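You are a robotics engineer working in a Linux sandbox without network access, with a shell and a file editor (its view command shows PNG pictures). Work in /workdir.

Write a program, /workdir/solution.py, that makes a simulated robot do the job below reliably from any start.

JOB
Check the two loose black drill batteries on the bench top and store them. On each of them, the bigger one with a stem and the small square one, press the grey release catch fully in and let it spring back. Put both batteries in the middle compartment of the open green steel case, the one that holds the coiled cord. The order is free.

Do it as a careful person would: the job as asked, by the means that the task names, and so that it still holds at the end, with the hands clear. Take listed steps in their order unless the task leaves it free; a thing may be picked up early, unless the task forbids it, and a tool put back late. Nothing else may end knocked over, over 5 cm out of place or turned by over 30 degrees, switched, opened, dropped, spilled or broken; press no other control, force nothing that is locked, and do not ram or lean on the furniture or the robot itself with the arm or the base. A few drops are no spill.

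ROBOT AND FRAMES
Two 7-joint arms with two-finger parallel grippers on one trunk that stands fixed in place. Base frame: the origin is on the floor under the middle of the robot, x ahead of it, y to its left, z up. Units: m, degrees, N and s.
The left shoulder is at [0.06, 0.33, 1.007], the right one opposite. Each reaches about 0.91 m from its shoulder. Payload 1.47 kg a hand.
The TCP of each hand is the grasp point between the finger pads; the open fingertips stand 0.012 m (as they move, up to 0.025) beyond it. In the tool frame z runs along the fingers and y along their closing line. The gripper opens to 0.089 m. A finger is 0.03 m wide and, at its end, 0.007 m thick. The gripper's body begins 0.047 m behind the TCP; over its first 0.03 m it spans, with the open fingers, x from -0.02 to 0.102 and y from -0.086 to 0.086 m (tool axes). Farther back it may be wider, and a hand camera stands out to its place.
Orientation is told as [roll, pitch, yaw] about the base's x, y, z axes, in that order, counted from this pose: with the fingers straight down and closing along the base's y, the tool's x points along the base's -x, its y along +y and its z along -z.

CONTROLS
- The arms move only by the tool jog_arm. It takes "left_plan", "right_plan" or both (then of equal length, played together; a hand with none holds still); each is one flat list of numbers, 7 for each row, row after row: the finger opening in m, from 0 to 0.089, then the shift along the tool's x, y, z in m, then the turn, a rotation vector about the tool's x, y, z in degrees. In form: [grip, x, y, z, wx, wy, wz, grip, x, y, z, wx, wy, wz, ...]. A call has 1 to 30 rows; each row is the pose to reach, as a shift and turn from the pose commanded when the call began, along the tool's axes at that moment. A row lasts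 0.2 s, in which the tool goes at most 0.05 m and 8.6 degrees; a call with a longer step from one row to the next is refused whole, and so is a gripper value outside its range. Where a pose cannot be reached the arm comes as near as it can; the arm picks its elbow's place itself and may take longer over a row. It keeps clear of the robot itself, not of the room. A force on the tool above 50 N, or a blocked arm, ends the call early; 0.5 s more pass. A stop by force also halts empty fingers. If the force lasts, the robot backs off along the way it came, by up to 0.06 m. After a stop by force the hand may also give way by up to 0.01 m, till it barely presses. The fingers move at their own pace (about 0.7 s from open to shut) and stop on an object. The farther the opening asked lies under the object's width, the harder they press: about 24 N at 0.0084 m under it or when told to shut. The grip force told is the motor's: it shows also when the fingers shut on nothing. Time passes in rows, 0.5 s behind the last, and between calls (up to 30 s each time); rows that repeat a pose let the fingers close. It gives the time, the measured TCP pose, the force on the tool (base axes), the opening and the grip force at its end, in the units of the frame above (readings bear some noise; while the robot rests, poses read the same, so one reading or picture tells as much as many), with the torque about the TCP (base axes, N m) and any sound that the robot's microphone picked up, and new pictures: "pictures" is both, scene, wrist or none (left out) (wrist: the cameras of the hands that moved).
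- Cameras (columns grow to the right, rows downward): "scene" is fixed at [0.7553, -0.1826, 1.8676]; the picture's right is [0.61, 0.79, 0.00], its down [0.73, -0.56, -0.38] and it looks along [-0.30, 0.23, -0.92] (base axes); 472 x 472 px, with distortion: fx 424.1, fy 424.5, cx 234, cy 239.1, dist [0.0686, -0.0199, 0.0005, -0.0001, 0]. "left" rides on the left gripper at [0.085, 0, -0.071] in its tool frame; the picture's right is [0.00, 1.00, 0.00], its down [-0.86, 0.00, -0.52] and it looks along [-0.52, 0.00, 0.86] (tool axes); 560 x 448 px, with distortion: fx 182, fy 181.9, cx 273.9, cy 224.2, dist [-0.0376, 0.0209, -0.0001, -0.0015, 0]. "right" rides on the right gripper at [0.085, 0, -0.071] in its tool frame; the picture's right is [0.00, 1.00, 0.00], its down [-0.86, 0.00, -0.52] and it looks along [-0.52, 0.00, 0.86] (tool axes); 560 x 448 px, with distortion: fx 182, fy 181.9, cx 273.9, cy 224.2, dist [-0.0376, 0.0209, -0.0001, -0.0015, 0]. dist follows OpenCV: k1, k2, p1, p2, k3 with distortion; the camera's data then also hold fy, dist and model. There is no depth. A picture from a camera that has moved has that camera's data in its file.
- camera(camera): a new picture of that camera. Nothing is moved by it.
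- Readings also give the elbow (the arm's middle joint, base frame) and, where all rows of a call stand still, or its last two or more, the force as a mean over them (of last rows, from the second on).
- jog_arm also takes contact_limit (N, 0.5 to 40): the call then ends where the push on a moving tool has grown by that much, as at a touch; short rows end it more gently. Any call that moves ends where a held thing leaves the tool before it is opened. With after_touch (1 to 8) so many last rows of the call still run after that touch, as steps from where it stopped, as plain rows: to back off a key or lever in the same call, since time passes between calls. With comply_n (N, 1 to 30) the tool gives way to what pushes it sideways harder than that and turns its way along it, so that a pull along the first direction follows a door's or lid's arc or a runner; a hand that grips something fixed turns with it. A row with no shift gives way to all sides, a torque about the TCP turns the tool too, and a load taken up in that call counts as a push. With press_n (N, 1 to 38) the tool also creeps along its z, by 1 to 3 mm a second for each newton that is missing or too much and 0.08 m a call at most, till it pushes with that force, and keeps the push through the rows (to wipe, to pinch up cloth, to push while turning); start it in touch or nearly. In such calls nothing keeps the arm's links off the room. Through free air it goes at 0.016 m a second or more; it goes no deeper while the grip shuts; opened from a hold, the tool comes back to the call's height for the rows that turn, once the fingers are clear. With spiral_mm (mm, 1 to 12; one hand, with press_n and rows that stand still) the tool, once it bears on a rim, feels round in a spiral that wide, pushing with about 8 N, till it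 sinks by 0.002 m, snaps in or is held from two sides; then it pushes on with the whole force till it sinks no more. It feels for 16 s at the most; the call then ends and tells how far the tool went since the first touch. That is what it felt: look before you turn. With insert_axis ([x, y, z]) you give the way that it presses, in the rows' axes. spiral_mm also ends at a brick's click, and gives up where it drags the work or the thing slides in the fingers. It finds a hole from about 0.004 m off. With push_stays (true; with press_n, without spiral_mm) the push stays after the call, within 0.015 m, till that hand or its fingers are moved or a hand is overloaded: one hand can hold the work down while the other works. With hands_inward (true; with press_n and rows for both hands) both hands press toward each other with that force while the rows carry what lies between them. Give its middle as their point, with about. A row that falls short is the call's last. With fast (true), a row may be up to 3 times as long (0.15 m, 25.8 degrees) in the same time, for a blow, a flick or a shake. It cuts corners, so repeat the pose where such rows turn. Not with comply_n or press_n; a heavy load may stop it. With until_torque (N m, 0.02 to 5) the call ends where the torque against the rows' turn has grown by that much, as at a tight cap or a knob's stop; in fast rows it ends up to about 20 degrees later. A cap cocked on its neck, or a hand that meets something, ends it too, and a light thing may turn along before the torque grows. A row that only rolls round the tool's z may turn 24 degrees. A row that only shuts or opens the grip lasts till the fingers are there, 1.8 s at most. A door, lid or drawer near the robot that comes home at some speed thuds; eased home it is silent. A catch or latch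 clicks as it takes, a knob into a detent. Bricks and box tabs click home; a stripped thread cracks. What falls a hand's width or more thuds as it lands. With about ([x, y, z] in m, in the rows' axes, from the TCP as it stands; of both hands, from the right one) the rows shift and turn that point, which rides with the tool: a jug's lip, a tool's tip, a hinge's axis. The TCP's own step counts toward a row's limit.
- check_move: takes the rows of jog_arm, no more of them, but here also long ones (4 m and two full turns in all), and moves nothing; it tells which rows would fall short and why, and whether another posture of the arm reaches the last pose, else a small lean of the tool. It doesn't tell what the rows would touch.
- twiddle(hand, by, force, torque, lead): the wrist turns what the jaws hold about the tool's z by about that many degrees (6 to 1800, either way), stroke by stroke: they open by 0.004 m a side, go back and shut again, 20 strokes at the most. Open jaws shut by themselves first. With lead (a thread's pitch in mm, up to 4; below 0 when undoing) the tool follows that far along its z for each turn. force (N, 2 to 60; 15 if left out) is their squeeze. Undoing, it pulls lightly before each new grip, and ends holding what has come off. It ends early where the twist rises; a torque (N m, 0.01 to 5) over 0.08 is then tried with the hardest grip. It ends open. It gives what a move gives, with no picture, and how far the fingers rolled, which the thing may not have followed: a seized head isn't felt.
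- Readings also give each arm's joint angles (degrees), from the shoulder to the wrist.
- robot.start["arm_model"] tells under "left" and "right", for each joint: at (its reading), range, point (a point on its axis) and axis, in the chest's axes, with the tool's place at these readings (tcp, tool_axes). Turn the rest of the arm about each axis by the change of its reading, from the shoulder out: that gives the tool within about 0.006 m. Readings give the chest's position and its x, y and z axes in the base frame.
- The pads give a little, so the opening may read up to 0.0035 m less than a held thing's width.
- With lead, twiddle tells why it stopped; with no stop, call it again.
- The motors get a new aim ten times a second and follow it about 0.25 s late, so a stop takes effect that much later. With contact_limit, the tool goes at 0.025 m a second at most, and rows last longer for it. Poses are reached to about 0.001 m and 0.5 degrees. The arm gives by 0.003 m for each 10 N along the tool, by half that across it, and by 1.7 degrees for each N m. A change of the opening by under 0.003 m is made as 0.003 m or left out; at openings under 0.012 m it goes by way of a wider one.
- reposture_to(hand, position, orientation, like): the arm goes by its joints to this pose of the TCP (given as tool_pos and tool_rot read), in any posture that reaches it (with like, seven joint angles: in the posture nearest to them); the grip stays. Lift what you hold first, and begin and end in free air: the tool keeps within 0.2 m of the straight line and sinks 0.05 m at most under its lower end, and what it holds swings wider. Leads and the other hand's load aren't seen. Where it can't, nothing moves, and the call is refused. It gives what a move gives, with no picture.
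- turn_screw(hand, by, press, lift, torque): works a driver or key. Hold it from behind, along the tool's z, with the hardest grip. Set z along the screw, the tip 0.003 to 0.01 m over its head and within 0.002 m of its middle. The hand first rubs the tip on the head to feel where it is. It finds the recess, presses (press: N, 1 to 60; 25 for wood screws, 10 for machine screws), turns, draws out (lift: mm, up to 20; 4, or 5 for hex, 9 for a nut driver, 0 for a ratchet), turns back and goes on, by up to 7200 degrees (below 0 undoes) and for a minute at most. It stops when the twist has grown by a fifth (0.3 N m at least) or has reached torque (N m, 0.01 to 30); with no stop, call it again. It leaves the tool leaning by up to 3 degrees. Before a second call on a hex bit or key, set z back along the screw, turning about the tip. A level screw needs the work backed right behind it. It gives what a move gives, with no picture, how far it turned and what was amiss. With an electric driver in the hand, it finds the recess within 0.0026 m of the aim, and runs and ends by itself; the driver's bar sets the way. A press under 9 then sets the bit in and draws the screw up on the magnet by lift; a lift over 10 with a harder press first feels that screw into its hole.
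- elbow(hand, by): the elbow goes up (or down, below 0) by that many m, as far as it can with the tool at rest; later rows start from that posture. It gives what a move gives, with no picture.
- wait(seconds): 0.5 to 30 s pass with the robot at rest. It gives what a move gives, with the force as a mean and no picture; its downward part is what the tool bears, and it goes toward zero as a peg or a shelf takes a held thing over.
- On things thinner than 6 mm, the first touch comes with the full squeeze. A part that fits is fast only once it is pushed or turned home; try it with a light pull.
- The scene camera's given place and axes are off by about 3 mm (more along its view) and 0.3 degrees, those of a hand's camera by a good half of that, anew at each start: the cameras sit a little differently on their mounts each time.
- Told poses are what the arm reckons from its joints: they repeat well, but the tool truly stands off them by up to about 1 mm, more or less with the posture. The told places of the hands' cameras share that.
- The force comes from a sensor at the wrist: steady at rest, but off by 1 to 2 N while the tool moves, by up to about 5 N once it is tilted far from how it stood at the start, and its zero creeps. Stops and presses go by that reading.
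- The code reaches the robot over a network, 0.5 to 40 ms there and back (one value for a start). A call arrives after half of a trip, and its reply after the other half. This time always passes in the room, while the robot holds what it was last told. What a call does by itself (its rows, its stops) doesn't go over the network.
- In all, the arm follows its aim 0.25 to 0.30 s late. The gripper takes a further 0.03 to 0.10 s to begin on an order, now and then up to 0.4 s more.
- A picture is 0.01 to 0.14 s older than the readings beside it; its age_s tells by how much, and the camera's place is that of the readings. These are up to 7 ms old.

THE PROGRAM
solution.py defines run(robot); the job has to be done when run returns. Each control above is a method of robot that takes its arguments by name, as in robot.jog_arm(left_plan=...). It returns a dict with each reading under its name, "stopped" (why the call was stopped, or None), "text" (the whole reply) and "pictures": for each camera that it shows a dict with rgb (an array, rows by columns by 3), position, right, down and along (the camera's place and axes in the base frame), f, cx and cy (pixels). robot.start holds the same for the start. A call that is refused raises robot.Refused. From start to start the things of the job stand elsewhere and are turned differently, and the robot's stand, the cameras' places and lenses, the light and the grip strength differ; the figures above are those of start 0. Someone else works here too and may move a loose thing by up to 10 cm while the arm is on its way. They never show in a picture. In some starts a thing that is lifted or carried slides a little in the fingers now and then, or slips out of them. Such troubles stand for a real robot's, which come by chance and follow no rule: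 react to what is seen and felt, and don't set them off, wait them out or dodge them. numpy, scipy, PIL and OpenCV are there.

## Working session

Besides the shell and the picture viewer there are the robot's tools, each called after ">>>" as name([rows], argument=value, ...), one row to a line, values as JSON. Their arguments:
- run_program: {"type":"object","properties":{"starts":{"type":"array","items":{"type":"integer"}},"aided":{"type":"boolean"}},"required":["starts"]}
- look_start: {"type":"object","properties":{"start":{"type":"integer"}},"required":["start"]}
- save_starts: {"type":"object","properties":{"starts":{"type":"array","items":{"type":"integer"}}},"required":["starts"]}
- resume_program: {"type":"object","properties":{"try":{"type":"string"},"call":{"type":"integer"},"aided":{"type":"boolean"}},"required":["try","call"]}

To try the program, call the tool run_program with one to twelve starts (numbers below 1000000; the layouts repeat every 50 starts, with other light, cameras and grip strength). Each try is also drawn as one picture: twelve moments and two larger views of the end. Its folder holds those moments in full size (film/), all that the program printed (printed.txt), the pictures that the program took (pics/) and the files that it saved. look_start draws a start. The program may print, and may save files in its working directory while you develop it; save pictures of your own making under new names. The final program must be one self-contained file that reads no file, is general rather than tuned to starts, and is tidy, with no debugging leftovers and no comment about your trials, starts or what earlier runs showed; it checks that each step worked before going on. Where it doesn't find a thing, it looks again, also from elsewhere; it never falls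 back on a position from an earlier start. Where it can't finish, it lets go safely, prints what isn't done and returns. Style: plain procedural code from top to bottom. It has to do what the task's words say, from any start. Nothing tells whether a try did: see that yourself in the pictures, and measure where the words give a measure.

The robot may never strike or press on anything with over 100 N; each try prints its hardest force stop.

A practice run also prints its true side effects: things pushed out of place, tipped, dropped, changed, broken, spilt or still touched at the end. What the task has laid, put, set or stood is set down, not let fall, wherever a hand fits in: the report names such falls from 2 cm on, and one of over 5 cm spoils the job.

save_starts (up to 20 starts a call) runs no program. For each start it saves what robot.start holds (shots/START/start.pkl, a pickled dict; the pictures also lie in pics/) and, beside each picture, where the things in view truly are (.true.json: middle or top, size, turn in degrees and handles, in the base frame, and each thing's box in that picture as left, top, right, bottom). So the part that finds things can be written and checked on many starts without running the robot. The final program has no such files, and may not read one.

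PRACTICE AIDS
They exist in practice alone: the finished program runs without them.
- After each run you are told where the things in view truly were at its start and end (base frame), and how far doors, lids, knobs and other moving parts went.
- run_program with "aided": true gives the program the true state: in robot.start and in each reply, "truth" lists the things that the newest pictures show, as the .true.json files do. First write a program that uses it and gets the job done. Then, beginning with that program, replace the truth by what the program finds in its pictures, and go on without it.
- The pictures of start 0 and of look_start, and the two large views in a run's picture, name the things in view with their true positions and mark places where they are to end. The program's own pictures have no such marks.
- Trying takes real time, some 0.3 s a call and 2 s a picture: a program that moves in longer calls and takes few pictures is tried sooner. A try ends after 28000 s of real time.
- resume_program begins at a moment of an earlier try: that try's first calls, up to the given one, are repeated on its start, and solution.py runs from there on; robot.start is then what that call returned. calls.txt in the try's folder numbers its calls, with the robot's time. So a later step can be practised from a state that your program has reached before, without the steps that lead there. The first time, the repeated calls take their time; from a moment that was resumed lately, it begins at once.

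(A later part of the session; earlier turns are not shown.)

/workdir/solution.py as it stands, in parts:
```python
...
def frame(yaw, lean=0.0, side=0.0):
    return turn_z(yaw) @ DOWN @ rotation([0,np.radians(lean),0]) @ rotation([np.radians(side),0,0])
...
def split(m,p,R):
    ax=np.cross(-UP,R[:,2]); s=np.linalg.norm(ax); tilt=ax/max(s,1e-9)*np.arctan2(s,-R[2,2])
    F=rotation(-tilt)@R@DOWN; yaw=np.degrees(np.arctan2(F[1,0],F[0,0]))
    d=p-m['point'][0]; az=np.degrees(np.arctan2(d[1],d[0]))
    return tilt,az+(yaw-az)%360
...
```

View /workdir/pics/a.png

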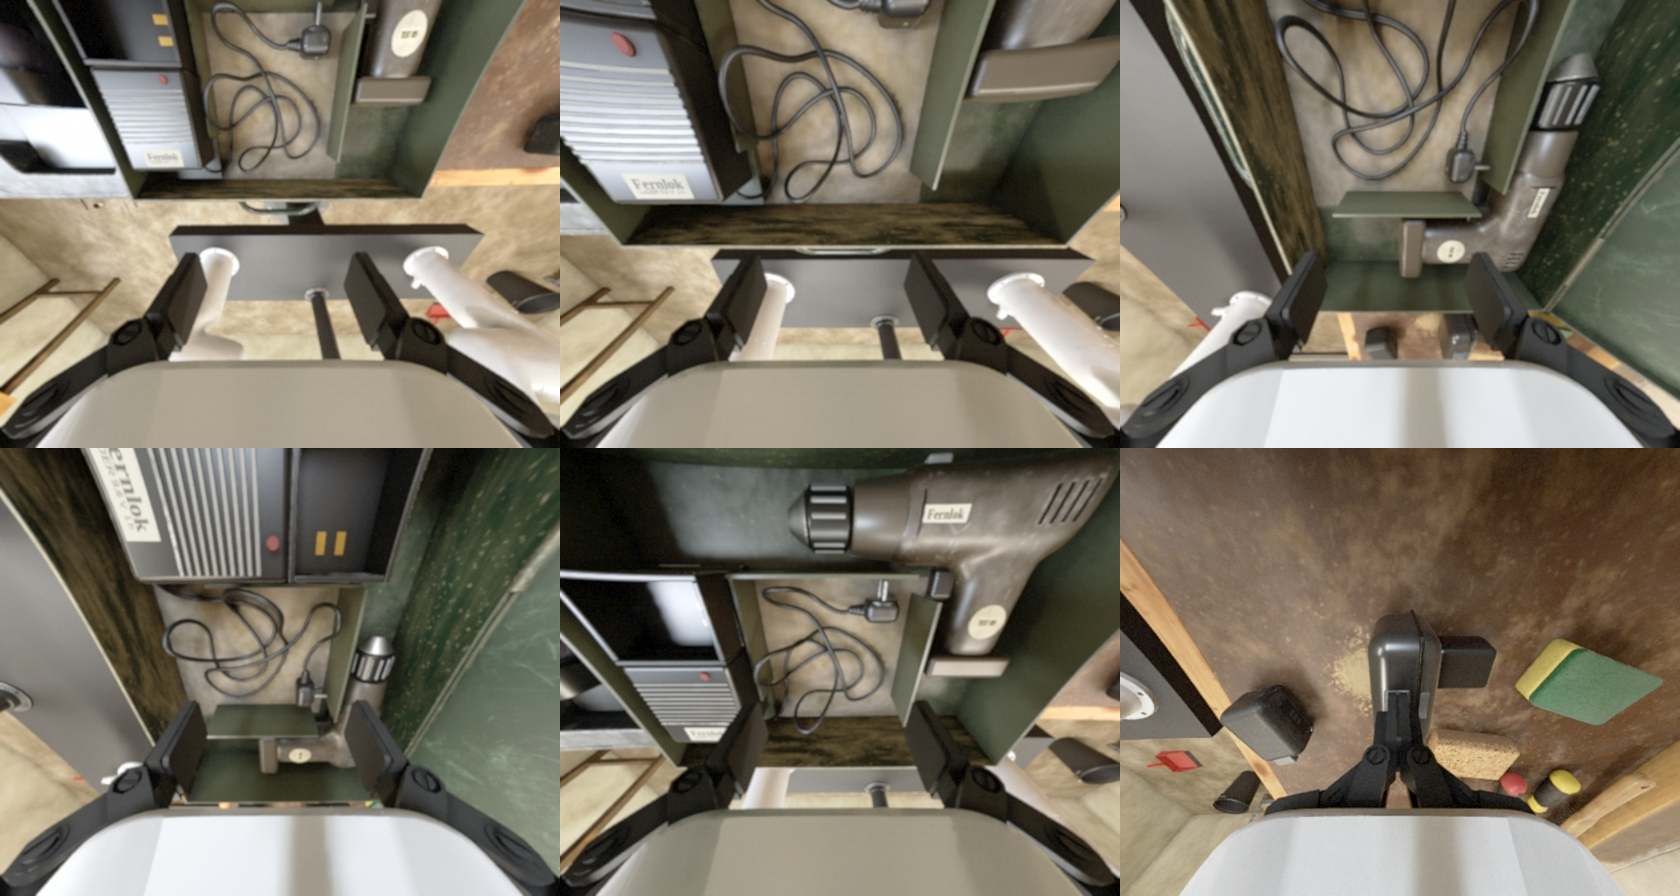

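View /workdir/pics/b.png

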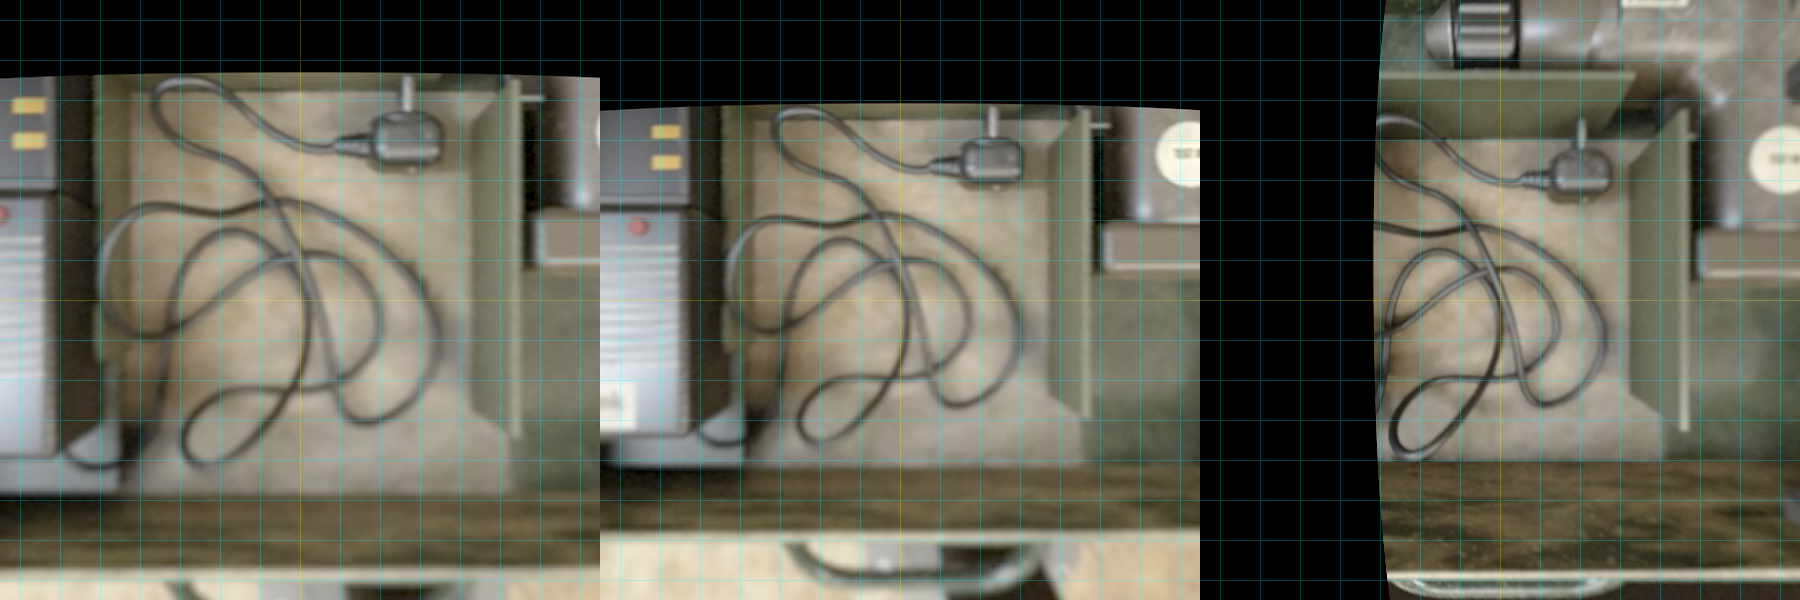

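```bash
cd /workdir; mkdir -p src; cat > src/a_head.py <<'E'
"""Press the release catch of two drill batteries and store both in the steel case.

A pose is a pair (position, axes) in the base frame, with the axes as columns.
Lengths are in m, angles in degrees, forces in N.
"""
import itertools

import cv2
import numpy as np
from scipy.spatial.transform import Rotation

UP = np.array([0.0, 0.0, 1.0])
FINGERS_DOWN = np.diag([-1.0, 1.0, -1.0])
HAND_CAMERA = np.array([0.085, 0.0, -0.071])
OPEN = 0.089
BENCH = 0.85
CORNERS = np.array(list(itertools.product((-1.0, 1.0), repeat=3)))

# A battery is a set of rounded boxes (middle, half size, edge radius) in its own
# frame, whose z points up while it lies ready for the press.
PARTS = {
    "stem": {
        "body": ((-0.0225, 0.0, 0.0), (0.025, 0.05, 0.0355), 0.012),
        "seam": ((-0.0108, 0.0, 0.0), (0.0012, 0.0505, 0.036), 0.0005),
        "stem": ((0.025, 0.015, 0.0), (0.0225, 0.018, 0.016), 0.004),
        "catch": ((-0.026, 0.0, 0.0375), (0.0085, 0.014, 0.0025), 0.001),
    },
    "square": {
        "body": ((0.0, 0.0, 0.0), (0.04, 0.028, 0.023), 0.009),
        "catch": ((-0.039, 0.0, 0.018), (0.006, 0.0115, 0.006), 0.001),
    },
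}
# Where a battery can be held: the point between the pads and the closing axis.
HOLDS = {
    "stem": [((-0.0225, -0.021, 0.0), 0), ((-0.0225, 0.0, 0.0), 2)],
    "square": [((0.0, 0.0, 0.0), 1), ((0.0, 0.0, 0.0), 2)],
}

# The case's frame has its origin on the floor of the middle compartment, x toward
# the lid. Its solid parts are boxes (low corner, high corner).
CASE_FLOOR = 0.854
CASE_RIM = 0.089
CASE_BOXES = [
    ((-0.106, -0.206, 0.0), (-0.098, 0.196, CASE_RIM)),  # front wall
    ((0.175, -0.206, 0.0), (0.184, 0.196, CASE_RIM)),  # back wall
    ((-0.106, -0.206, 0.0), (0.184, -0.198, CASE_RIM)),  # right wall
    ((-0.13, 0.188, 0.0), (0.184, 0.6, CASE_RIM)),  # left wall and the case beside it
    ((-0.056, -0.089, 0.0), (0.09, -0.085, 0.066)),  # right divider
    ((-0.03, 0.085, 0.0), (0.108, 0.089, 0.066)),  # left divider
    ((0.104, -0.065, 0.0), (0.108, 0.089, 0.066)),  # back divider
    ((-0.065, 0.091, 0.0), (0.107, 0.183, 0.082)),  # charger
    ((0.007, -0.185, 0.0), (0.171, -0.095, 0.058)),  # drill's grip
    ((0.11, -0.185, 0.0), (0.171, 0.025, 0.058)),  # drill's motor and chuck
    ((0.061, -0.068, 0.0), (0.1, -0.032, 0.034)),  # plug
]
LID_HINGE = np.array([0.182, -0.005, CASE_RIM])
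LID_LEAN = 31.0
LID_SIZE = (0.287, 0.4)
BAY_HALF = (0.095, 0.08)


# ---------------------------------------------------------------- geometry

def turn(vector):
    """The rotation matrix of a rotation vector."""
    return cv2.Rodrigues(np.radians(np.asarray(vector, float)))[0]


def turn_vector(axes):
    return Rotation.from_matrix(axes).as_rotvec(degrees=True)


def heading(vector):
    return np.degrees(np.arctan2(vector[1], vector[0]))


def unit(vector):
    return vector / max(np.linalg.norm(vector), 1e-12)


def shortest_turn(source, target):
    """The rotation vector that takes one direction to another."""
    axis = np.cross(source, target)
    return unit(axis) * np.degrees(np.arctan2(np.linalg.norm(axis), source @ target))


def to_base(pose, points):
    return pose[0] + np.asarray(points) @ pose[1].T


def to_local(pose, points):
    return (np.asarray(points) - pose[0]) @ pose[1]


def shifted(pose, shift):
    return pose[0] + shift, pose[1]


def carried(pose, old, new):
    """Where a pose ends up that rides with a frame going from old to new."""
    return to_base(new, to_local(old, pose[0])), new[1] @ old[1].T @ pose[1]


def extent(name, axes, direction):
    """How far a battery with these axes reaches from its origin in a direction."""
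    d = direction @ axes
    return max(d @ middle + np.abs(d) @ (np.array(half) - radius) + radius
               for middle, half, radius in PARTS[name].values())


def lying(name, x, y, axes, floor=BENCH):
    """The pose of a battery that touches a level floor."""
    return np.array([x, y, floor + extent(name, axes, -UP)]), axes


def box_distance(points, middle, half, radius=0.0):
    """Signed distances from points to a rounded box."""
    d = np.abs(points - middle) - (np.asarray(half) - radius)
    return np.linalg.norm(np.maximum(d, 0), axis=-1) + np.minimum(d.max(-1), 0) - radius


def battery_distance(name, pose, points):
    local = to_local(pose, points)
    return np.min([box_distance(local, *part) for part in PARTS[name].values()], axis=0)


def case_distance(case, points):
    local = to_local(case, points)
    distances = [box_distance(local, np.add(low, high) / 2, np.subtract(high, low) / 2)
                 for low, high in CASE_BOXES]
    on_lid = to_local((LID_HINGE, turn([0, LID_LEAN, 0])), local)
    distances.append(box_distance(on_lid, (0, 0, LID_SIZE[0] / 2),
                                  (0.012, LID_SIZE[1] / 2, LID_SIZE[0] / 2)))
    return np.min(distances, axis=0)


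def tip_length(opening):
    """How far the fingertips stand beyond the TCP: they swing on links."""
    return np.sqrt(0.0547 ** 2 - (opening / 2 - 0.0095) ** 2) - 0.030


def finger_points(opening):
    """Points on the fingers and their knuckles, in the tool frame."""
    return np.array([(x, side * (opening / 2 + out * (0.007 + 0.5 * back)),
                      tip_length(opening) - back)
                     for side in (-1, 1) for x in (-0.015, 0.0, 0.015) for out in (0, 1)
                     for back in np.arange(0.0, 0.071, 0.01)])


def body_points():
    """Points on the gripper's body, its camera and the wrist, in the tool frame."""
    body = itertools.product((-0.02, 0.02), (-0.04, 0.0, 0.04), (-0.047,))
    camera = itertools.product((0.06, 0.08, 0.102), (-0.025, 0.0, 0.025), (-0.05, -0.09))
    wrist = itertools.product((-0.06, 0.0, 0.06), (-0.06, 0.0, 0.06), (-0.1, -0.15, -0.2, -0.28))
    return np.array([*body, *camera, *wrist])


E
cat > src/b_arm.py <<'E'
# ---------------------------------------------------------------- arm kinematics

def arm_model(start, hand):
    told = start["arm_model"][hand]
    chest = (np.array(start["chest position"]), np.array(start["chest axes"]).T)
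    return {
        "at": np.array(told["at"]),
        "range": np.array(told["range"]),
        "points": to_base(chest, told["point"]),
        "axes": np.array([unit(chest[1] @ axis) for axis in told["axis"]]),
        "tool": (to_base(chest, told["tcp"]),
                 turn(turn_vector(chest[1] @ np.array(told["tool_axes"]).T))),
    }


def forward(arm, joints):
    """The tool's pose and each joint's point and axis at these joint angles."""
    link = (np.zeros(3), np.eye(3))
    points, axes = [], []
    for point, axis, change in zip(arm["points"], arm["axes"], joints - arm["at"]):
        points.append(to_base(link, point))
        axes.append(link[1] @ axis)
        turned = link[1] @ turn(axis * change)
        link = (points[-1] - turned @ point, turned)
    tool = (to_base(link, arm["tool"][0]), link[1] @ arm["tool"][1])
    return tool, np.array(points), np.array(axes)


def posture(arm, pose):
    """Elbow-up joint angles for a tool pose, or None where it isn't in easy reach."""
    way = pose[0] - arm["points"][0]
    if np.linalg.norm(way - 0.247 * pose[1][:, 2]) > 0.72:
        return None
    joints = np.array([heading(way) * np.sign(arm["axes"][0][2]), 10, 0, 75, 0, 65, 0.0])
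    tool, _, axes = forward(arm, joints)
    have, want = tool[1][:, 0], pose[1][:, 0]
    joints[6] = np.degrees(np.arctan2(np.cross(have, want) @ axes[6], have @ want))
    for _ in range(20):
        tool, points, axes = forward(arm, joints)
        error = np.r_[pose[0] - tool[0], 0.3 * np.radians(turn_vector(pose[1] @ tool[1].T)),
                      -0.05 * np.radians(joints[2])]
        if np.abs(error[:6]).max() < 5e-4:
            easy = 42 < joints[3] < 165 and joints[5] > 15 and abs(joints[6]) < 135
            return joints if easy else None
        slope = np.vstack([np.cross(axes, tool[0] - points).T, 0.3 * axes.T, 0.05 * np.eye(7)[2]])
        step = np.degrees(np.linalg.solve(slope.T @ slope + 2e-4 * np.eye(7), slope.T @ error))
        joints = np.clip(joints + step * min(1, 30 / np.abs(step).max()), *arm["range"].T)
    return None


def outward(arm, position):
    """The level direction from the shoulder to a position."""
    return unit((position - arm["points"][0]) * [1, 1, 0])


def leant(arm, position, axes, lean):
    """Tool axes leant so that the fingers point away from the shoulder."""
    return turn(lean * np.cross(outward(arm, position), UP)) @ axes


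def within_reach(arm, pose):
    """The pose, leant outward and drawn in no more than the arm needs to get there."""
    for step in range(40):
        position = pose[0] - outward(arm, pose[0]) * 0.005 * step
        candidate = position, leant(arm, position, pose[1], min(1.5 * step, 30))
        if posture(arm, candidate) is not None:
            return candidate
    raise RuntimeError("a place is out of reach")


# ---------------------------------------------------------------- moving

def tool_pose(job, hand):
    reply = job["reply"]
    told = Rotation.from_euler("xyz", reply[hand + "_tool_rot"], degrees=True).as_matrix()
    return np.array(reply[hand + "_tool_pos"]), told @ FINGERS_DOWN


def reading(job, hand, name):
    return np.array(job["reply"][f"{hand}_{name}"])


def lean_and_yaw(arm, pose):
    """A tool pose's lean, and its yaw within the wrist's one turn of range."""
    lean = shortest_turn(-UP, pose[1][:, 2])
    yaw = heading((turn(-lean) @ pose[1] @ FINGERS_DOWN)[:, 0])
    seam = heading(outward(arm, pose[0]))
    return np.r_[lean, seam + (yaw - seam) % 360]


def line(arm, start, end, step):
    """Poses, one for each row, along a straight line."""
    first, last = lean_and_yaw(arm, start), lean_and_yaw(arm, end)
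    angle = np.linalg.norm((last - first)[:3]) + abs((last - first)[3])
    count = int(np.ceil(max(np.linalg.norm(end[0] - start[0]) / step, angle / 7, 1)))
    poses = []
    for share in np.arange(1, count + 1) / count:
        between = first + (last - first) * share
        poses.append((start[0] + (end[0] - start[0]) * share,
                      turn(between[:3]) @ turn(UP * between[3]) @ FINGERS_DOWN))
    return poses


def move(job, hand, *stations, step=0.04, touch=None):
    """Go through the stations. With touch, stop at that push and tell whether it came."""
    poses = []
    for start, end in zip((tool_pose(job, hand), *stations), stations):
        poses += line(job["arms"][hand], start, end, step)
    options = {"contact_limit": touch} if touch else {}
    for first in range(0, len(poses), 24):
        rows = poses[first:first + 24]
        here = tool_pose(job, hand)
        plan = [float(number) for position, axes in rows for number in
                (job["grip"][hand], *to_local(here, position), *turn_vector(here[1].T @ axes))]
        job["reply"] = job["robot"].jog_arm(**{hand + "_plan": plan}, **options)
        stopped = job["reply"]["stopped"]
        if stopped and touch and "left the tool" not in stopped:
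            return True
        if stopped:
            raise RuntimeError(stopped)
        position, axes = tool_pose(job, hand)
        if (np.linalg.norm(position - rows[-1][0]) > 0.012
                or np.linalg.norm(turn_vector(axes.T @ rows[-1][1])) > 4):
            raise RuntimeError(f"the {hand} arm fell short")
    return False


def settle(job, hand, pose):
    """Go to a pose and take out what is left of the error."""
    for _ in range(3):
        move(job, hand, pose)
        if np.linalg.norm(tool_pose(job, hand)[0] - pose[0]) < 0.0005:
            return


def set_grip(job, hand, opening):
    """Move the fingers alone and give the opening that they reach."""
    job["grip"][hand] = opening = float(np.clip(opening, 0.0, OPEN))
    job["reply"] = job["robot"].jog_arm(**{hand + "_plan": [opening, 0, 0, 0, 0, 0, 0] * 2})
    return float(reading(job, hand, "width"))


def rest_pose(hand):
    side = 1 if hand == "left" else -1
    return np.array([0.36, 0.36 * side, 1.19]), turn([0, -20, 0]) @ turn(UP * 180) @ FINGERS_DOWN


def reposture(job, hand):
    """Go by the joints to the rest pose, with the elbow up and the wrist in mid range."""
    position, axes = pose = rest_pose(hand)
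    angles = Rotation.from_matrix(axes @ FINGERS_DOWN).as_euler("xyz", degrees=True)
    job["reply"] = job["robot"].reposture_to(
        hand=hand, position=position.tolist(), orientation=angles.tolist(),
        like=posture(job["arms"][hand], pose).tolist())


def rise(job, hand, height):
    """Go straight up, as far as the arm's reach allows that, to at least this height."""
    pose = tool_pose(job, hand)
    if pose[0][2] < height - 0.005:
        above = shifted(pose, UP * (height - pose[0][2]))
        move(job, hand, within_reach(job["arms"][hand], above))


def park(job, hand):
    if np.linalg.norm(tool_pose(job, hand)[0] - rest_pose(hand)[0]) > 0.01:
        rise(job, hand, 1.02)
        move(job, hand, rest_pose(hand))


def travel(job, hand, pose):
    """Bring an empty hand to a pose, high over the case and the things on the bench."""
    park(job, "left" if hand == "right" else "right")
    arm, here = job["arms"][hand], tool_pose(job, hand)
    swing = abs(lean_and_yaw(arm, here)[3] - lean_and_yaw(arm, pose)[3])
    if np.linalg.norm((here[0] - pose[0])[:2]) > 0.04 or swing > 20:
        rise(job, hand, 0.99)
        above = within_reach(arm, shifted(pose, UP * max(0.0, 0.99 - pose[0][2])))
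        move(job, hand, above, pose)
    else:
        move(job, hand, pose)


E
cat > src/d_plan.py <<'E'
# ---------------------------------------------------------------- planning

def other(name):
    return "stem" if name == "square" else "square"


def room(job, name, tool, opening):
    """The least gap between the hand and all that is known to stand around a battery."""
    body = to_base(tool, body_points())
    points = np.vstack([to_base(tool, finger_points(opening)), body])
    gaps = [case_distance(job["case"], points).min(), points[:, 2].min() - CASE_FLOOR,
            body[:, 2].min() - BENCH - 0.04]
    if job["poses"].get(other(name)):
        gaps.append(battery_distance(other(name), job["poses"][other(name)], points).min())
    return min(gaps)


def closing_along(direction):
    """The two sets of tool axes with the fingers down and closing along a direction."""
    yaw = heading(direction)
    return [turn(UP * (yaw + quarter)) @ FINGERS_DOWN for quarter in (90, -90)]


def feasible(job, hand, name, tool, opening, run_up):
    """Whether a hand reaches a pose from run_up above it, and fits there."""
    poses = tool, shifted(tool, UP * run_up)
    return (all(room(job, name, pose, opening) > 0.002 for pose in poses)
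            and all(posture(job["arms"][hand], pose) is not None for pose in poses))


def plan_fingertip_press(job, hand):
    """The tool pose at which the shut fingertips just touch the stem battery's catch."""
    battery, arm = job["poses"]["stem"], job["arms"][hand]
    middle, half, _ = PARTS["stem"]["catch"]
    spot = to_base(battery, np.add(middle, (-0.002, 0, half[2])))
    choices = closing_along(battery[1][:, 0])
    choices.sort(key=lambda axes: -axes[:, 0] @ outward(arm, spot))
    for lean, upright in itertools.product(range(0, 46, 5), choices):
        axes = leant(arm, spot, upright, lean)
        lowest = np.clip(-axes[2, :2] / 0.08, -1, 1) * (0.012, 0.005)
        tool = spot - axes @ (*lowest, tip_length(0.0)), axes
        if feasible(job, hand, "stem", tool, 0.0, 0.03):
            return tool
    return None


def plan_squeeze(job, hand):
    """The tool pose at which the open fingers span the square battery and its catch."""
    battery, arm = job["poses"]["square"], job["arms"][hand]
    spot = to_base(battery, (-0.0025, 0, 0.007))
    choices = closing_along(battery[1][:, 0])
    choices.sort(key=lambda axes: -axes[:, 0] @ outward(arm, spot))
    leans = sorted(itertools.product(range(-40, 41, 10), (0, -6, 6)),
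                   key=lambda lean: abs(lean[0]) + 8 * abs(lean[1]))
    for (lean, side), upright in itertools.product(leans, choices):
        axes = upright @ turn([0, lean, 0]) @ turn([side, 0, 0])
        tool = spot - axes[:, 2] * tip_length(OPEN), axes
        if feasible(job, hand, "square", tool, OPEN, 0.035):
            return tool
    return None


def grasps(job, hand, name):
    """Ways for a hand to take a battery, best first: (tool pose, width, opening)."""
    battery = job["poses"][name]
    top = battery[0][2] + extent(name, battery[1], UP)
    leans = sorted(itertools.product(range(-40, 41, 10), (0, -6, 6, -12, 12)),
                   key=lambda lean: abs(lean[0]) + 5 * abs(lean[1]))
    for (lean, side), (point, axis) in itertools.product(leans, HOLDS[name]):
        across = battery[1][:, axis]
        if abs(across[2]) > 0.6:
            continue
        width = 2 * PARTS[name]["body"][1][axis]
        tip = to_base(battery, point)
        tip[2] = top - (0.04 if name == "stem" else 0.028)
        for upright in closing_along(across):
            level = turn(shortest_turn(upright[:, 1], across * np.sign(across @ upright[:, 1])))
            axes = level @ upright @ turn([0, lean, 0]) @ turn([side, 0, 0])
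            tool = tip - axes[:, 2] * tip_length(width), axes
            for opening in (min(OPEN, width + 0.03), width + 0.012):
                if feasible(job, hand, name, tool, opening, 0.04):
                    yield tool, width, opening
                    break


def bay_places(job, name):
    """Poses in the middle compartment for a battery, which keeps its top side up."""
    case, axes = job["case"], job["poses"][name][1]
    x, y, yaws = (-0.038, -0.0125, (90,)) if name == "stem" else (0.057, 0.022, (0, 180))
    x, y, _ = to_base(case, (x, y, 0))
    return [lying(name, x, y, case[1] @ turn(UP * yaw), CASE_FLOOR) for yaw in yaws]


def plan_store(job, hand, name):
    """A grasp and a place in the compartment that one hand can both reach."""
    for tool, width, opening in itertools.islice(grasps(job, hand, name), 6):
        for place in bay_places(job, name):
            there = carried(tool, job["poses"][name], place)
            if feasible(job, hand, name, there, width + 0.006, 0.11):
                return (tool, width, opening), place
    return None


def plan_relay(job, hand, name):
    """A grasp and a free place on the bench from which the left hand can store a battery."""
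    battery = job["poses"][name]
    spots = sorted(itertools.product((-0.02, 0.02), (-0.31, -0.34, -0.37, -0.4)),
                   key=lambda spot: spot[0] - spot[1])
    for tool, width, opening in itertools.islice(grasps(job, hand, name), 4):
        for (x, y), yaw in itertools.product(spots, (90, 45, 0, -45, 135, -90)):
            x, y, _ = to_base(job["case"], (x, y, 0))
            place = lying(name, x, y, turn(UP * yaw))
            neighbour = job["poses"].get(other(name))
            if neighbour and np.linalg.norm((neighbour[0] - place[0])[:2]) < 0.12:
                continue
            after = {**job, "poses": {**job["poses"], name: place}}
            if (feasible(job, hand, name, carried(tool, battery, place), opening, 0.04)
                    and plan_store(after, "left", name)):
                return (tool, width, opening), place
    return None


E
cat > dev/aided1.py <<'E'
import pickle, time
LOG=[]
def show(job,hand,tag):
    r=job['reply']; h=hand
    print(tag,r['time'],r[h+'_tool_pos'],r[h+'_tool_rot'],'F',r[h+'_wrist_force'],'T',r[h+'_wrist_torque'],'w',r[h+'_width'],r[h+'_finger_force'],r['stopped'],[l for l in r['text'].split('\n') if not l.startswith(('left_','right_','chest','time','right joints','left joints','stopped'))])
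def true_pose(t):
    return t
def snap(job,hand,tag):
    r=job['robot'].camera(camera=hand)
    for x in r.get('truth') or []: job['T'][x['name']]=x
    LOG.append(dict(tag=tag,hand=hand,pic=r['pictures'][hand],truth=dict(job['T']),seen=[x['name'] for x in r.get('truth') or []],reply={k:v for k,v in job['reply'].items() if k not in('pictures','truth','arm_model')}))
    T=job['T']
    for n in ['stem','square']:
        t=T[n+' battery']; old=job['poses'].get(n)
        job['poses'][n]=(np.array(t['centre']),turn(UP*(t['yaw']+(90 if n=='stem' else 0))))
        if old and np.linalg.norm(old[0]-job['poses'][n][0])>0.008: print('  ',tag,n,'now',t['centre'],t['yaw'],t['tilt'],t['foot_top_z'])
    t=T['steel case middle bay']; job['case']=(np.array(t['top']),turn(UP*(t['yaw']+90)))
def view_pose(job,hand,point,height):
    arm=job['arms'][hand]
    out=outward(arm,point)
    for k in range(30):
        axes=leant(arm,point,turn(UP*(heading(out)+180))@FINGERS_DOWN,15+min(k,15)*1.5)
        tool=point+UP*height-out*0.005*k-axes@HAND_CAMERA,axes
        if posture(arm,tool) is not None: return tool
def look(job,hand,name):
    travel(job,hand,view_pose(job,hand,job['poses'][name][0],0.2)); snap(job,hand,'look '+name)
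def press_stem(job):
    hand='right'
    look(job,hand,'stem')
    set_grip(job,hand,0.0)
    for k in range(3):
        tool=plan_fingertip_press(job,hand); was=job['poses']['stem'][0]
        travel(job,hand,shifted(tool,UP*0.02)); snap(job,hand,'pre press')
        if np.linalg.norm(was-job['poses']['stem'][0])<0.002: break
    move(job,hand,shifted(tool,UP*0.005)); show(job,hand,'above')
    print('plan z',tool[0])
    move(job,hand,shifted(tool,-UP*0.008),step=0.001,touch=2); show(job,hand,'touch')
    move(job,hand,shifted(tool_pose(job,hand),-UP*0.015),step=0.001,touch=13); show(job,hand,'press1')
    move(job,hand,shifted(tool_pose(job,hand),-UP*0.015),step=0.001,touch=8); show(job,hand,'press2')
    snap(job,hand,'pressed'); print(job['T']['stem battery catch'])
    move(job,hand,shifted(tool,UP*0.03)); snap(job,hand,'after press')
def press_square(job):
    hand='right'
    set_grip(job,hand,OPEN)
    look(job,hand,'square')
    for k in range(3):
        tool=plan_squeeze(job,hand); was=job['poses']['square'][0]
        travel(job,hand,shifted(tool,UP*0.035)); snap(job,hand,'pre squeeze')
        if np.linalg.norm(was-job['poses']['square'][0])<0.002: break
    settle(job,hand,shifted(tool,UP*0.024))
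    move(job,hand,tool,step=0.003,touch=3); show(job,hand,'down')
    for g in [0.084,0.081,0.0]:
        set_grip(job,hand,g); show(job,hand,'g%.3f'%g)
    snap(job,hand,'squeezed'); print(job['T']['square battery catch']['now'])
    set_grip(job,hand,OPEN); 
    move(job,hand,shifted(tool,UP*0.035)); snap(job,hand,'after squeeze')
def transfer(job,hand,name,planner):
    look(job,hand,name)
    for k in range(3):
        (tool,width,opening),place=planner(job,hand,name); was=job['poses'][name][0]
        job['grip'][hand]=opening
        travel(job,hand,within_reach(job['arms'][hand],shifted(tool,UP*0.055))); snap(job,hand,'pre grasp '+name)
        if np.linalg.norm(was-job['poses'][name][0])<0.003: break
    battery=job['poses'][name]
    move(job,hand,shifted(tool,UP*0.04))
    move(job,hand,tool,step=0.005,touch=5); show(job,hand,'down')
    set_grip(job,hand,0.0); show(job,hand,'grip')
    there=carried(tool,battery,place)
    into=planner is plan_store
    h=0.11 if into else 0.025
    move(job,hand,shifted(tool,UP*0.015),step=0.008); show(job,hand,'lifted'); snap(job,hand,'held '+name)
    move(job,hand,within_reach(job['arms'][hand],shifted(tool,UP*h)),shifted(there,UP*h),step=0.025); show(job,hand,'over'); snap(job,hand,'held over '+name)
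    move(job,hand,shifted(there,UP*min(h,0.06)),step=0.02)
    move(job,hand,shifted(there,-UP*0.01),step=0.004,touch=6); show(job,hand,'set'); print('  above plan',tool_pose(job,hand)[0]-there[0])
    snap(job,hand,'set '+name)
    set_grip(job,hand,width+0.008 if into else opening); show(job,hand,'released')
    move(job,hand,shifted(tool_pose(job,hand),UP*0.04),step=0.01); snap(job,hand,'released '+name)
    rise(job,hand,1.0); set_grip(job,hand,OPEN)
def run(robot):
    job=dict(robot=robot,reply=robot.start,grip=dict(left=OPEN,right=OPEN),poses={},arms={h:arm_model(robot.start,h) for h in('left','right')},T={x['name']:x for x in robot.start['truth']})
    try:
        reposture(job,'left'); reposture(job,'right')
        snap(job,'left','survey'); snap(job,'right','survey'); snap(job,'scene','survey')
        travel(job,'left',view_pose(job,'left',job['case'][0],0.3)); snap(job,'left','case')
        press_square(job); press_stem(job)
        for name in ['stem','square']:
            for k in range(2):
                t0=time.time()
                hand=next((h for h in ('left','right') if plan_store(job,h,name)),None)
                print(name,'store by',hand,time.time()-t0)
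                if hand:
                    transfer(job,hand,name,plan_store); break
                transfer(job,'right',name,plan_relay)
        travel(job,'left',view_pose(job,'left',job['case'][0],0.3)); snap(job,'left','final')
        park(job,'left'); snap(job,'scene','final')
        for n in ['stem','square']: print('END',n,to_local(job['case'],job['poses'][n][0]).round(3),job['T'][n+' battery'])
    except Exception as e:
        import traceback; print('FAIL',traceback.format_exc()[-400:])
        for h in ('left','right'): show(job,h,h)
        job['reply']=robot.wait(seconds=1.5)
        for c in ('left','right','scene'): snap(job,c,'fail')
        for n in ['stem','square']: print('END',n,to_local(job['case'],job['poses'][n][0]).round(3),job['T'][n+' battery'])
    pickle.dump(LOG,open('log.pkl','wb'))
E
cat src/a_head.py src/b_arm.py src/d_plan.py dev/aided1.py > solution.py
cat > dev/t3.py <<'E'
import sys,json; sys.path.insert(0,'.')
from solution import *
for s in range(35):
    st=pickle.load(open(f'shots/{s}/start.pkl','rb'))
    T={x['name']:x for x in json.load(open(f'shots/{s}/pics/000_scene.true.json'))['things']}
    job=dict(arms={h:arm_model(st,h) for h in('left','right')},poses={})
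    for n in ['stem','square']:
        t=T[n+' battery']; job['poses'][n]=(np.array(t['centre']),turn(UP*(t['yaw']+(90 if n=='stem' else 0))))
    t=T['steel case middle bay']; job['case']=(np.array(t['top']),turn(UP*(t['yaw']+90)))
    f=lambda h,t:None if t is None else (lambda v:(round(np.linalg.norm(v[:3])),round(v[3])))(lean_and_yaw(job['arms'][h],t))
    t0=time.time()
    out=[s,job['case'][0][:2],'press',f('right',plan_fingertip_press(job,'right')),'sq',f('right',plan_squeeze(job,'right'))]
    for n in ['stem','square']:
        for h in ['left','right']:
            p=plan_store(job,h,n)
            if p: out+=[n,h,f(h,p[0][0])]; break
        else:
            p=plan_relay(job,'right',n); out+=[n,'relay',p and f('right',p[0][0]),p and (to_local(job['case'],p[1][0])[:2].round(2),round(heading(p[1][1][:,0])))]
        job['poses'][n]=bay_places(job,n)[0]
    print(*out,round(time.time()-t0,1))
E
python3 dev/t3.py
```

```text
0 [0.617 0.305] press (15, 270) sq (0, 99) stem relay (20, 90) (array([-0.02, -0.31]), 45) square relay (0, 189) (array([-0.02, -0.31]), -45) 0.7
1 [0.467 0.155] press (0, 270) sq (0, 149) stem relay (0, 90) (array([-0.02, -0.31]), 45) square left (12, 60) 0.2
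2 [0.617 0.205] press (5, 270) sq (0, 252) stem relay None None square left (6, 162) 0.3
3 [0.467 0.105] press (0, 270) sq (6, 193) stem relay (0, 90) (array([-0.02, -0.4 ]), 90) square left (6, 103) 0.3
4 [0.567 0.255] press (0, 270) sq (0, 116) stem relay (0, 90) (array([-0.02, -0.31]), 90) square relay (0, 206) (array([-0.02, -0.31]), -45) 0.4
5 [0.517 0.205] press (0, 270) sq (0, 247) stem relay (0, 90) (array([-0.02, -0.31]), 45) square left (12, 158) 0.3
6 [0.617 0.305] press (15, 270) sq (0, 171) stem relay (20, 90) (array([-0.02, -0.31]), 45) square relay (0, 261) (array([-0.02, -0.31]), -45) 0.6
7 [0.467 0.155] press (0, 270) sq (0, 198) stem relay (0, 90) (array([-0.02, -0.31]), 45) square left (12, 109) 0.2
8 [0.517 0.155] press (0, 270) sq (0, 239) stem relay (0, 90) (array([ 0.02, -0.31]), 45) square relay (0, 149) (array([-0.02, -0.31]), -45) 0.6
9 [0.467 0.155] press (0, 270) sq (0, 196) stem relay (0, 90) (array([-0.02, -0.31]), 45) square relay (0, 106) (array([-0.02, -0.31]), -45) 0.5
10 [0.467 0.155] press (0, 270) sq (0, 97) stem relay (0, 90) (array([-0.02, -0.31]), 45) square left (12, 6) 0.2
11 [0.467 0.105] press (0, 270) sq (0, 220) stem relay None None square left (6, 130) 0.2
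12 [0.467 0.205] press (0, 270) sq (0, 217) stem relay (0, 90) (array([-0.02, -0.31]), 45) square left (21, 128) 0.2
13 [0.467 0.255] press (0, 270) sq (0, 138) stem relay (0, 90) (array([-0.02, -0.31]), 45) square left (16, 49) 0.3
14 [0.467 0.205] press (0, 270) sq (0, 102) stem relay (0, 90) (array([-0.02, -0.4 ]), 45) square left (6, 192) 0.2
15 [0.467 0.105] press (0, 270) sq (0, 116) stem relay (0, 90) (array([-0.02, -0.31]), 90) square relay (0, 206) (array([-0.02, -0.31]), 90) 0.5
16 [0.517 0.155] press (0, 270) sq (0, 174) stem relay (0, 90) (array([-0.02, -0.31]), 45) square left (12, 85) 0.3
17 [0.517 0.155] press (0, 270) sq (0, 87) stem relay (0, 90) (array([-0.02, -0.31]), 45) square relay (0, 177) (array([-0.02, -0.31]), -45) 0.6
18 [0.467 0.155] press (0, 270) sq (0, 201) stem relay None None square left (6, 111) 0.2
19 [0.517 0.155] press (0, 270) sq (0, 137) stem relay None None square relay (0, 227) (array([-0.02, -0.31]), -45) 0.4
20 [0.617 0.205] press (5, 270) sq (0, 265) stem relay None None square left (12, 176) 0.3
21 [0.617 0.205] press (5, 270) sq (0, 200) stem relay None None square left (6, 110) 0.3
22 [0.467 0.205] press (0, 270) sq (0, 253) stem relay (0, 90) (array([-0.02, -0.31]), 45) square relay (0, 163) (array([-0.02, -0.34]), -45) 0.7
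23 [0.617 0.205] press (5, 270) sq (0, 166) stem relay None None square left (21, 77) 0.3
24 [0.567 0.255] press (0, 270) sq (0, 181) stem relay (0, 90) (array([-0.02, -0.31]), 90) square left (21, 92) 0.3
25 [0.567 0.255] press (0, 270) sq (0, 143) stem relay (0, 90) (array([-0.02, -0.31]), 90) square left (12, 53) 0.3
26 [0.517 0.155] press (0, 270) sq (0, 89) stem relay (0, 90) (array([-0.02, -0.31]), 45) square relay (0, 179) (array([-0.02, -0.31]), -45) 0.6
27 [0.467 0.155] press (0, 270) sq (0, 177) stem relay (0, 90) (array([-0.02, -0.31]), 45) square left (12, 88) 0.2
28 [0.467 0.155] press (0, 270) sq (0, 145) stem relay (0, 90) (array([ 0.02, -0.4 ]), 90) square right (6, 235) 0.2
29 [0.617 0.305] press (15, 270) sq (0, 193) stem relay (20, 90) (array([-0.02, -0.31]), 45) square left (12, 104) 0.4
30 [0.517 0.155] press (0, 270) sq (0, 131) stem relay (0, 90) (array([-0.02, -0.31]), 45) square relay (0, 221) (array([-0.02, -0.31]), -45) 0.5
31 [0.467 0.155] press (0, 270) sq (0, 83) stem relay (0, 90) (array([-0.02, -0.31]), 45) square relay (0, 173) (array([-0.02, -0.31]), -45) 0.5
32 [0.517 0.155] press (0, 270) sq (0, 120) stem relay (0, 90) (array([ 0.02, -0.31]), 45) square left (6, 30) 0.4
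33 [0.517 0.205] press (0, 270) sq (0, 164) stem relay (0, 90) (array([-0.02, -0.31]), 45) square relay (0, 74) (array([-0.02, -0.31]), -45) 0.5
34 [0.517 0.155] press (0, 270) sq (0, 110) stem relay (0, 90) (array([-0.02, -0.31]), 45) square relay (0, 200) (array([-0.02, -0.31]), -45) 0.5
```

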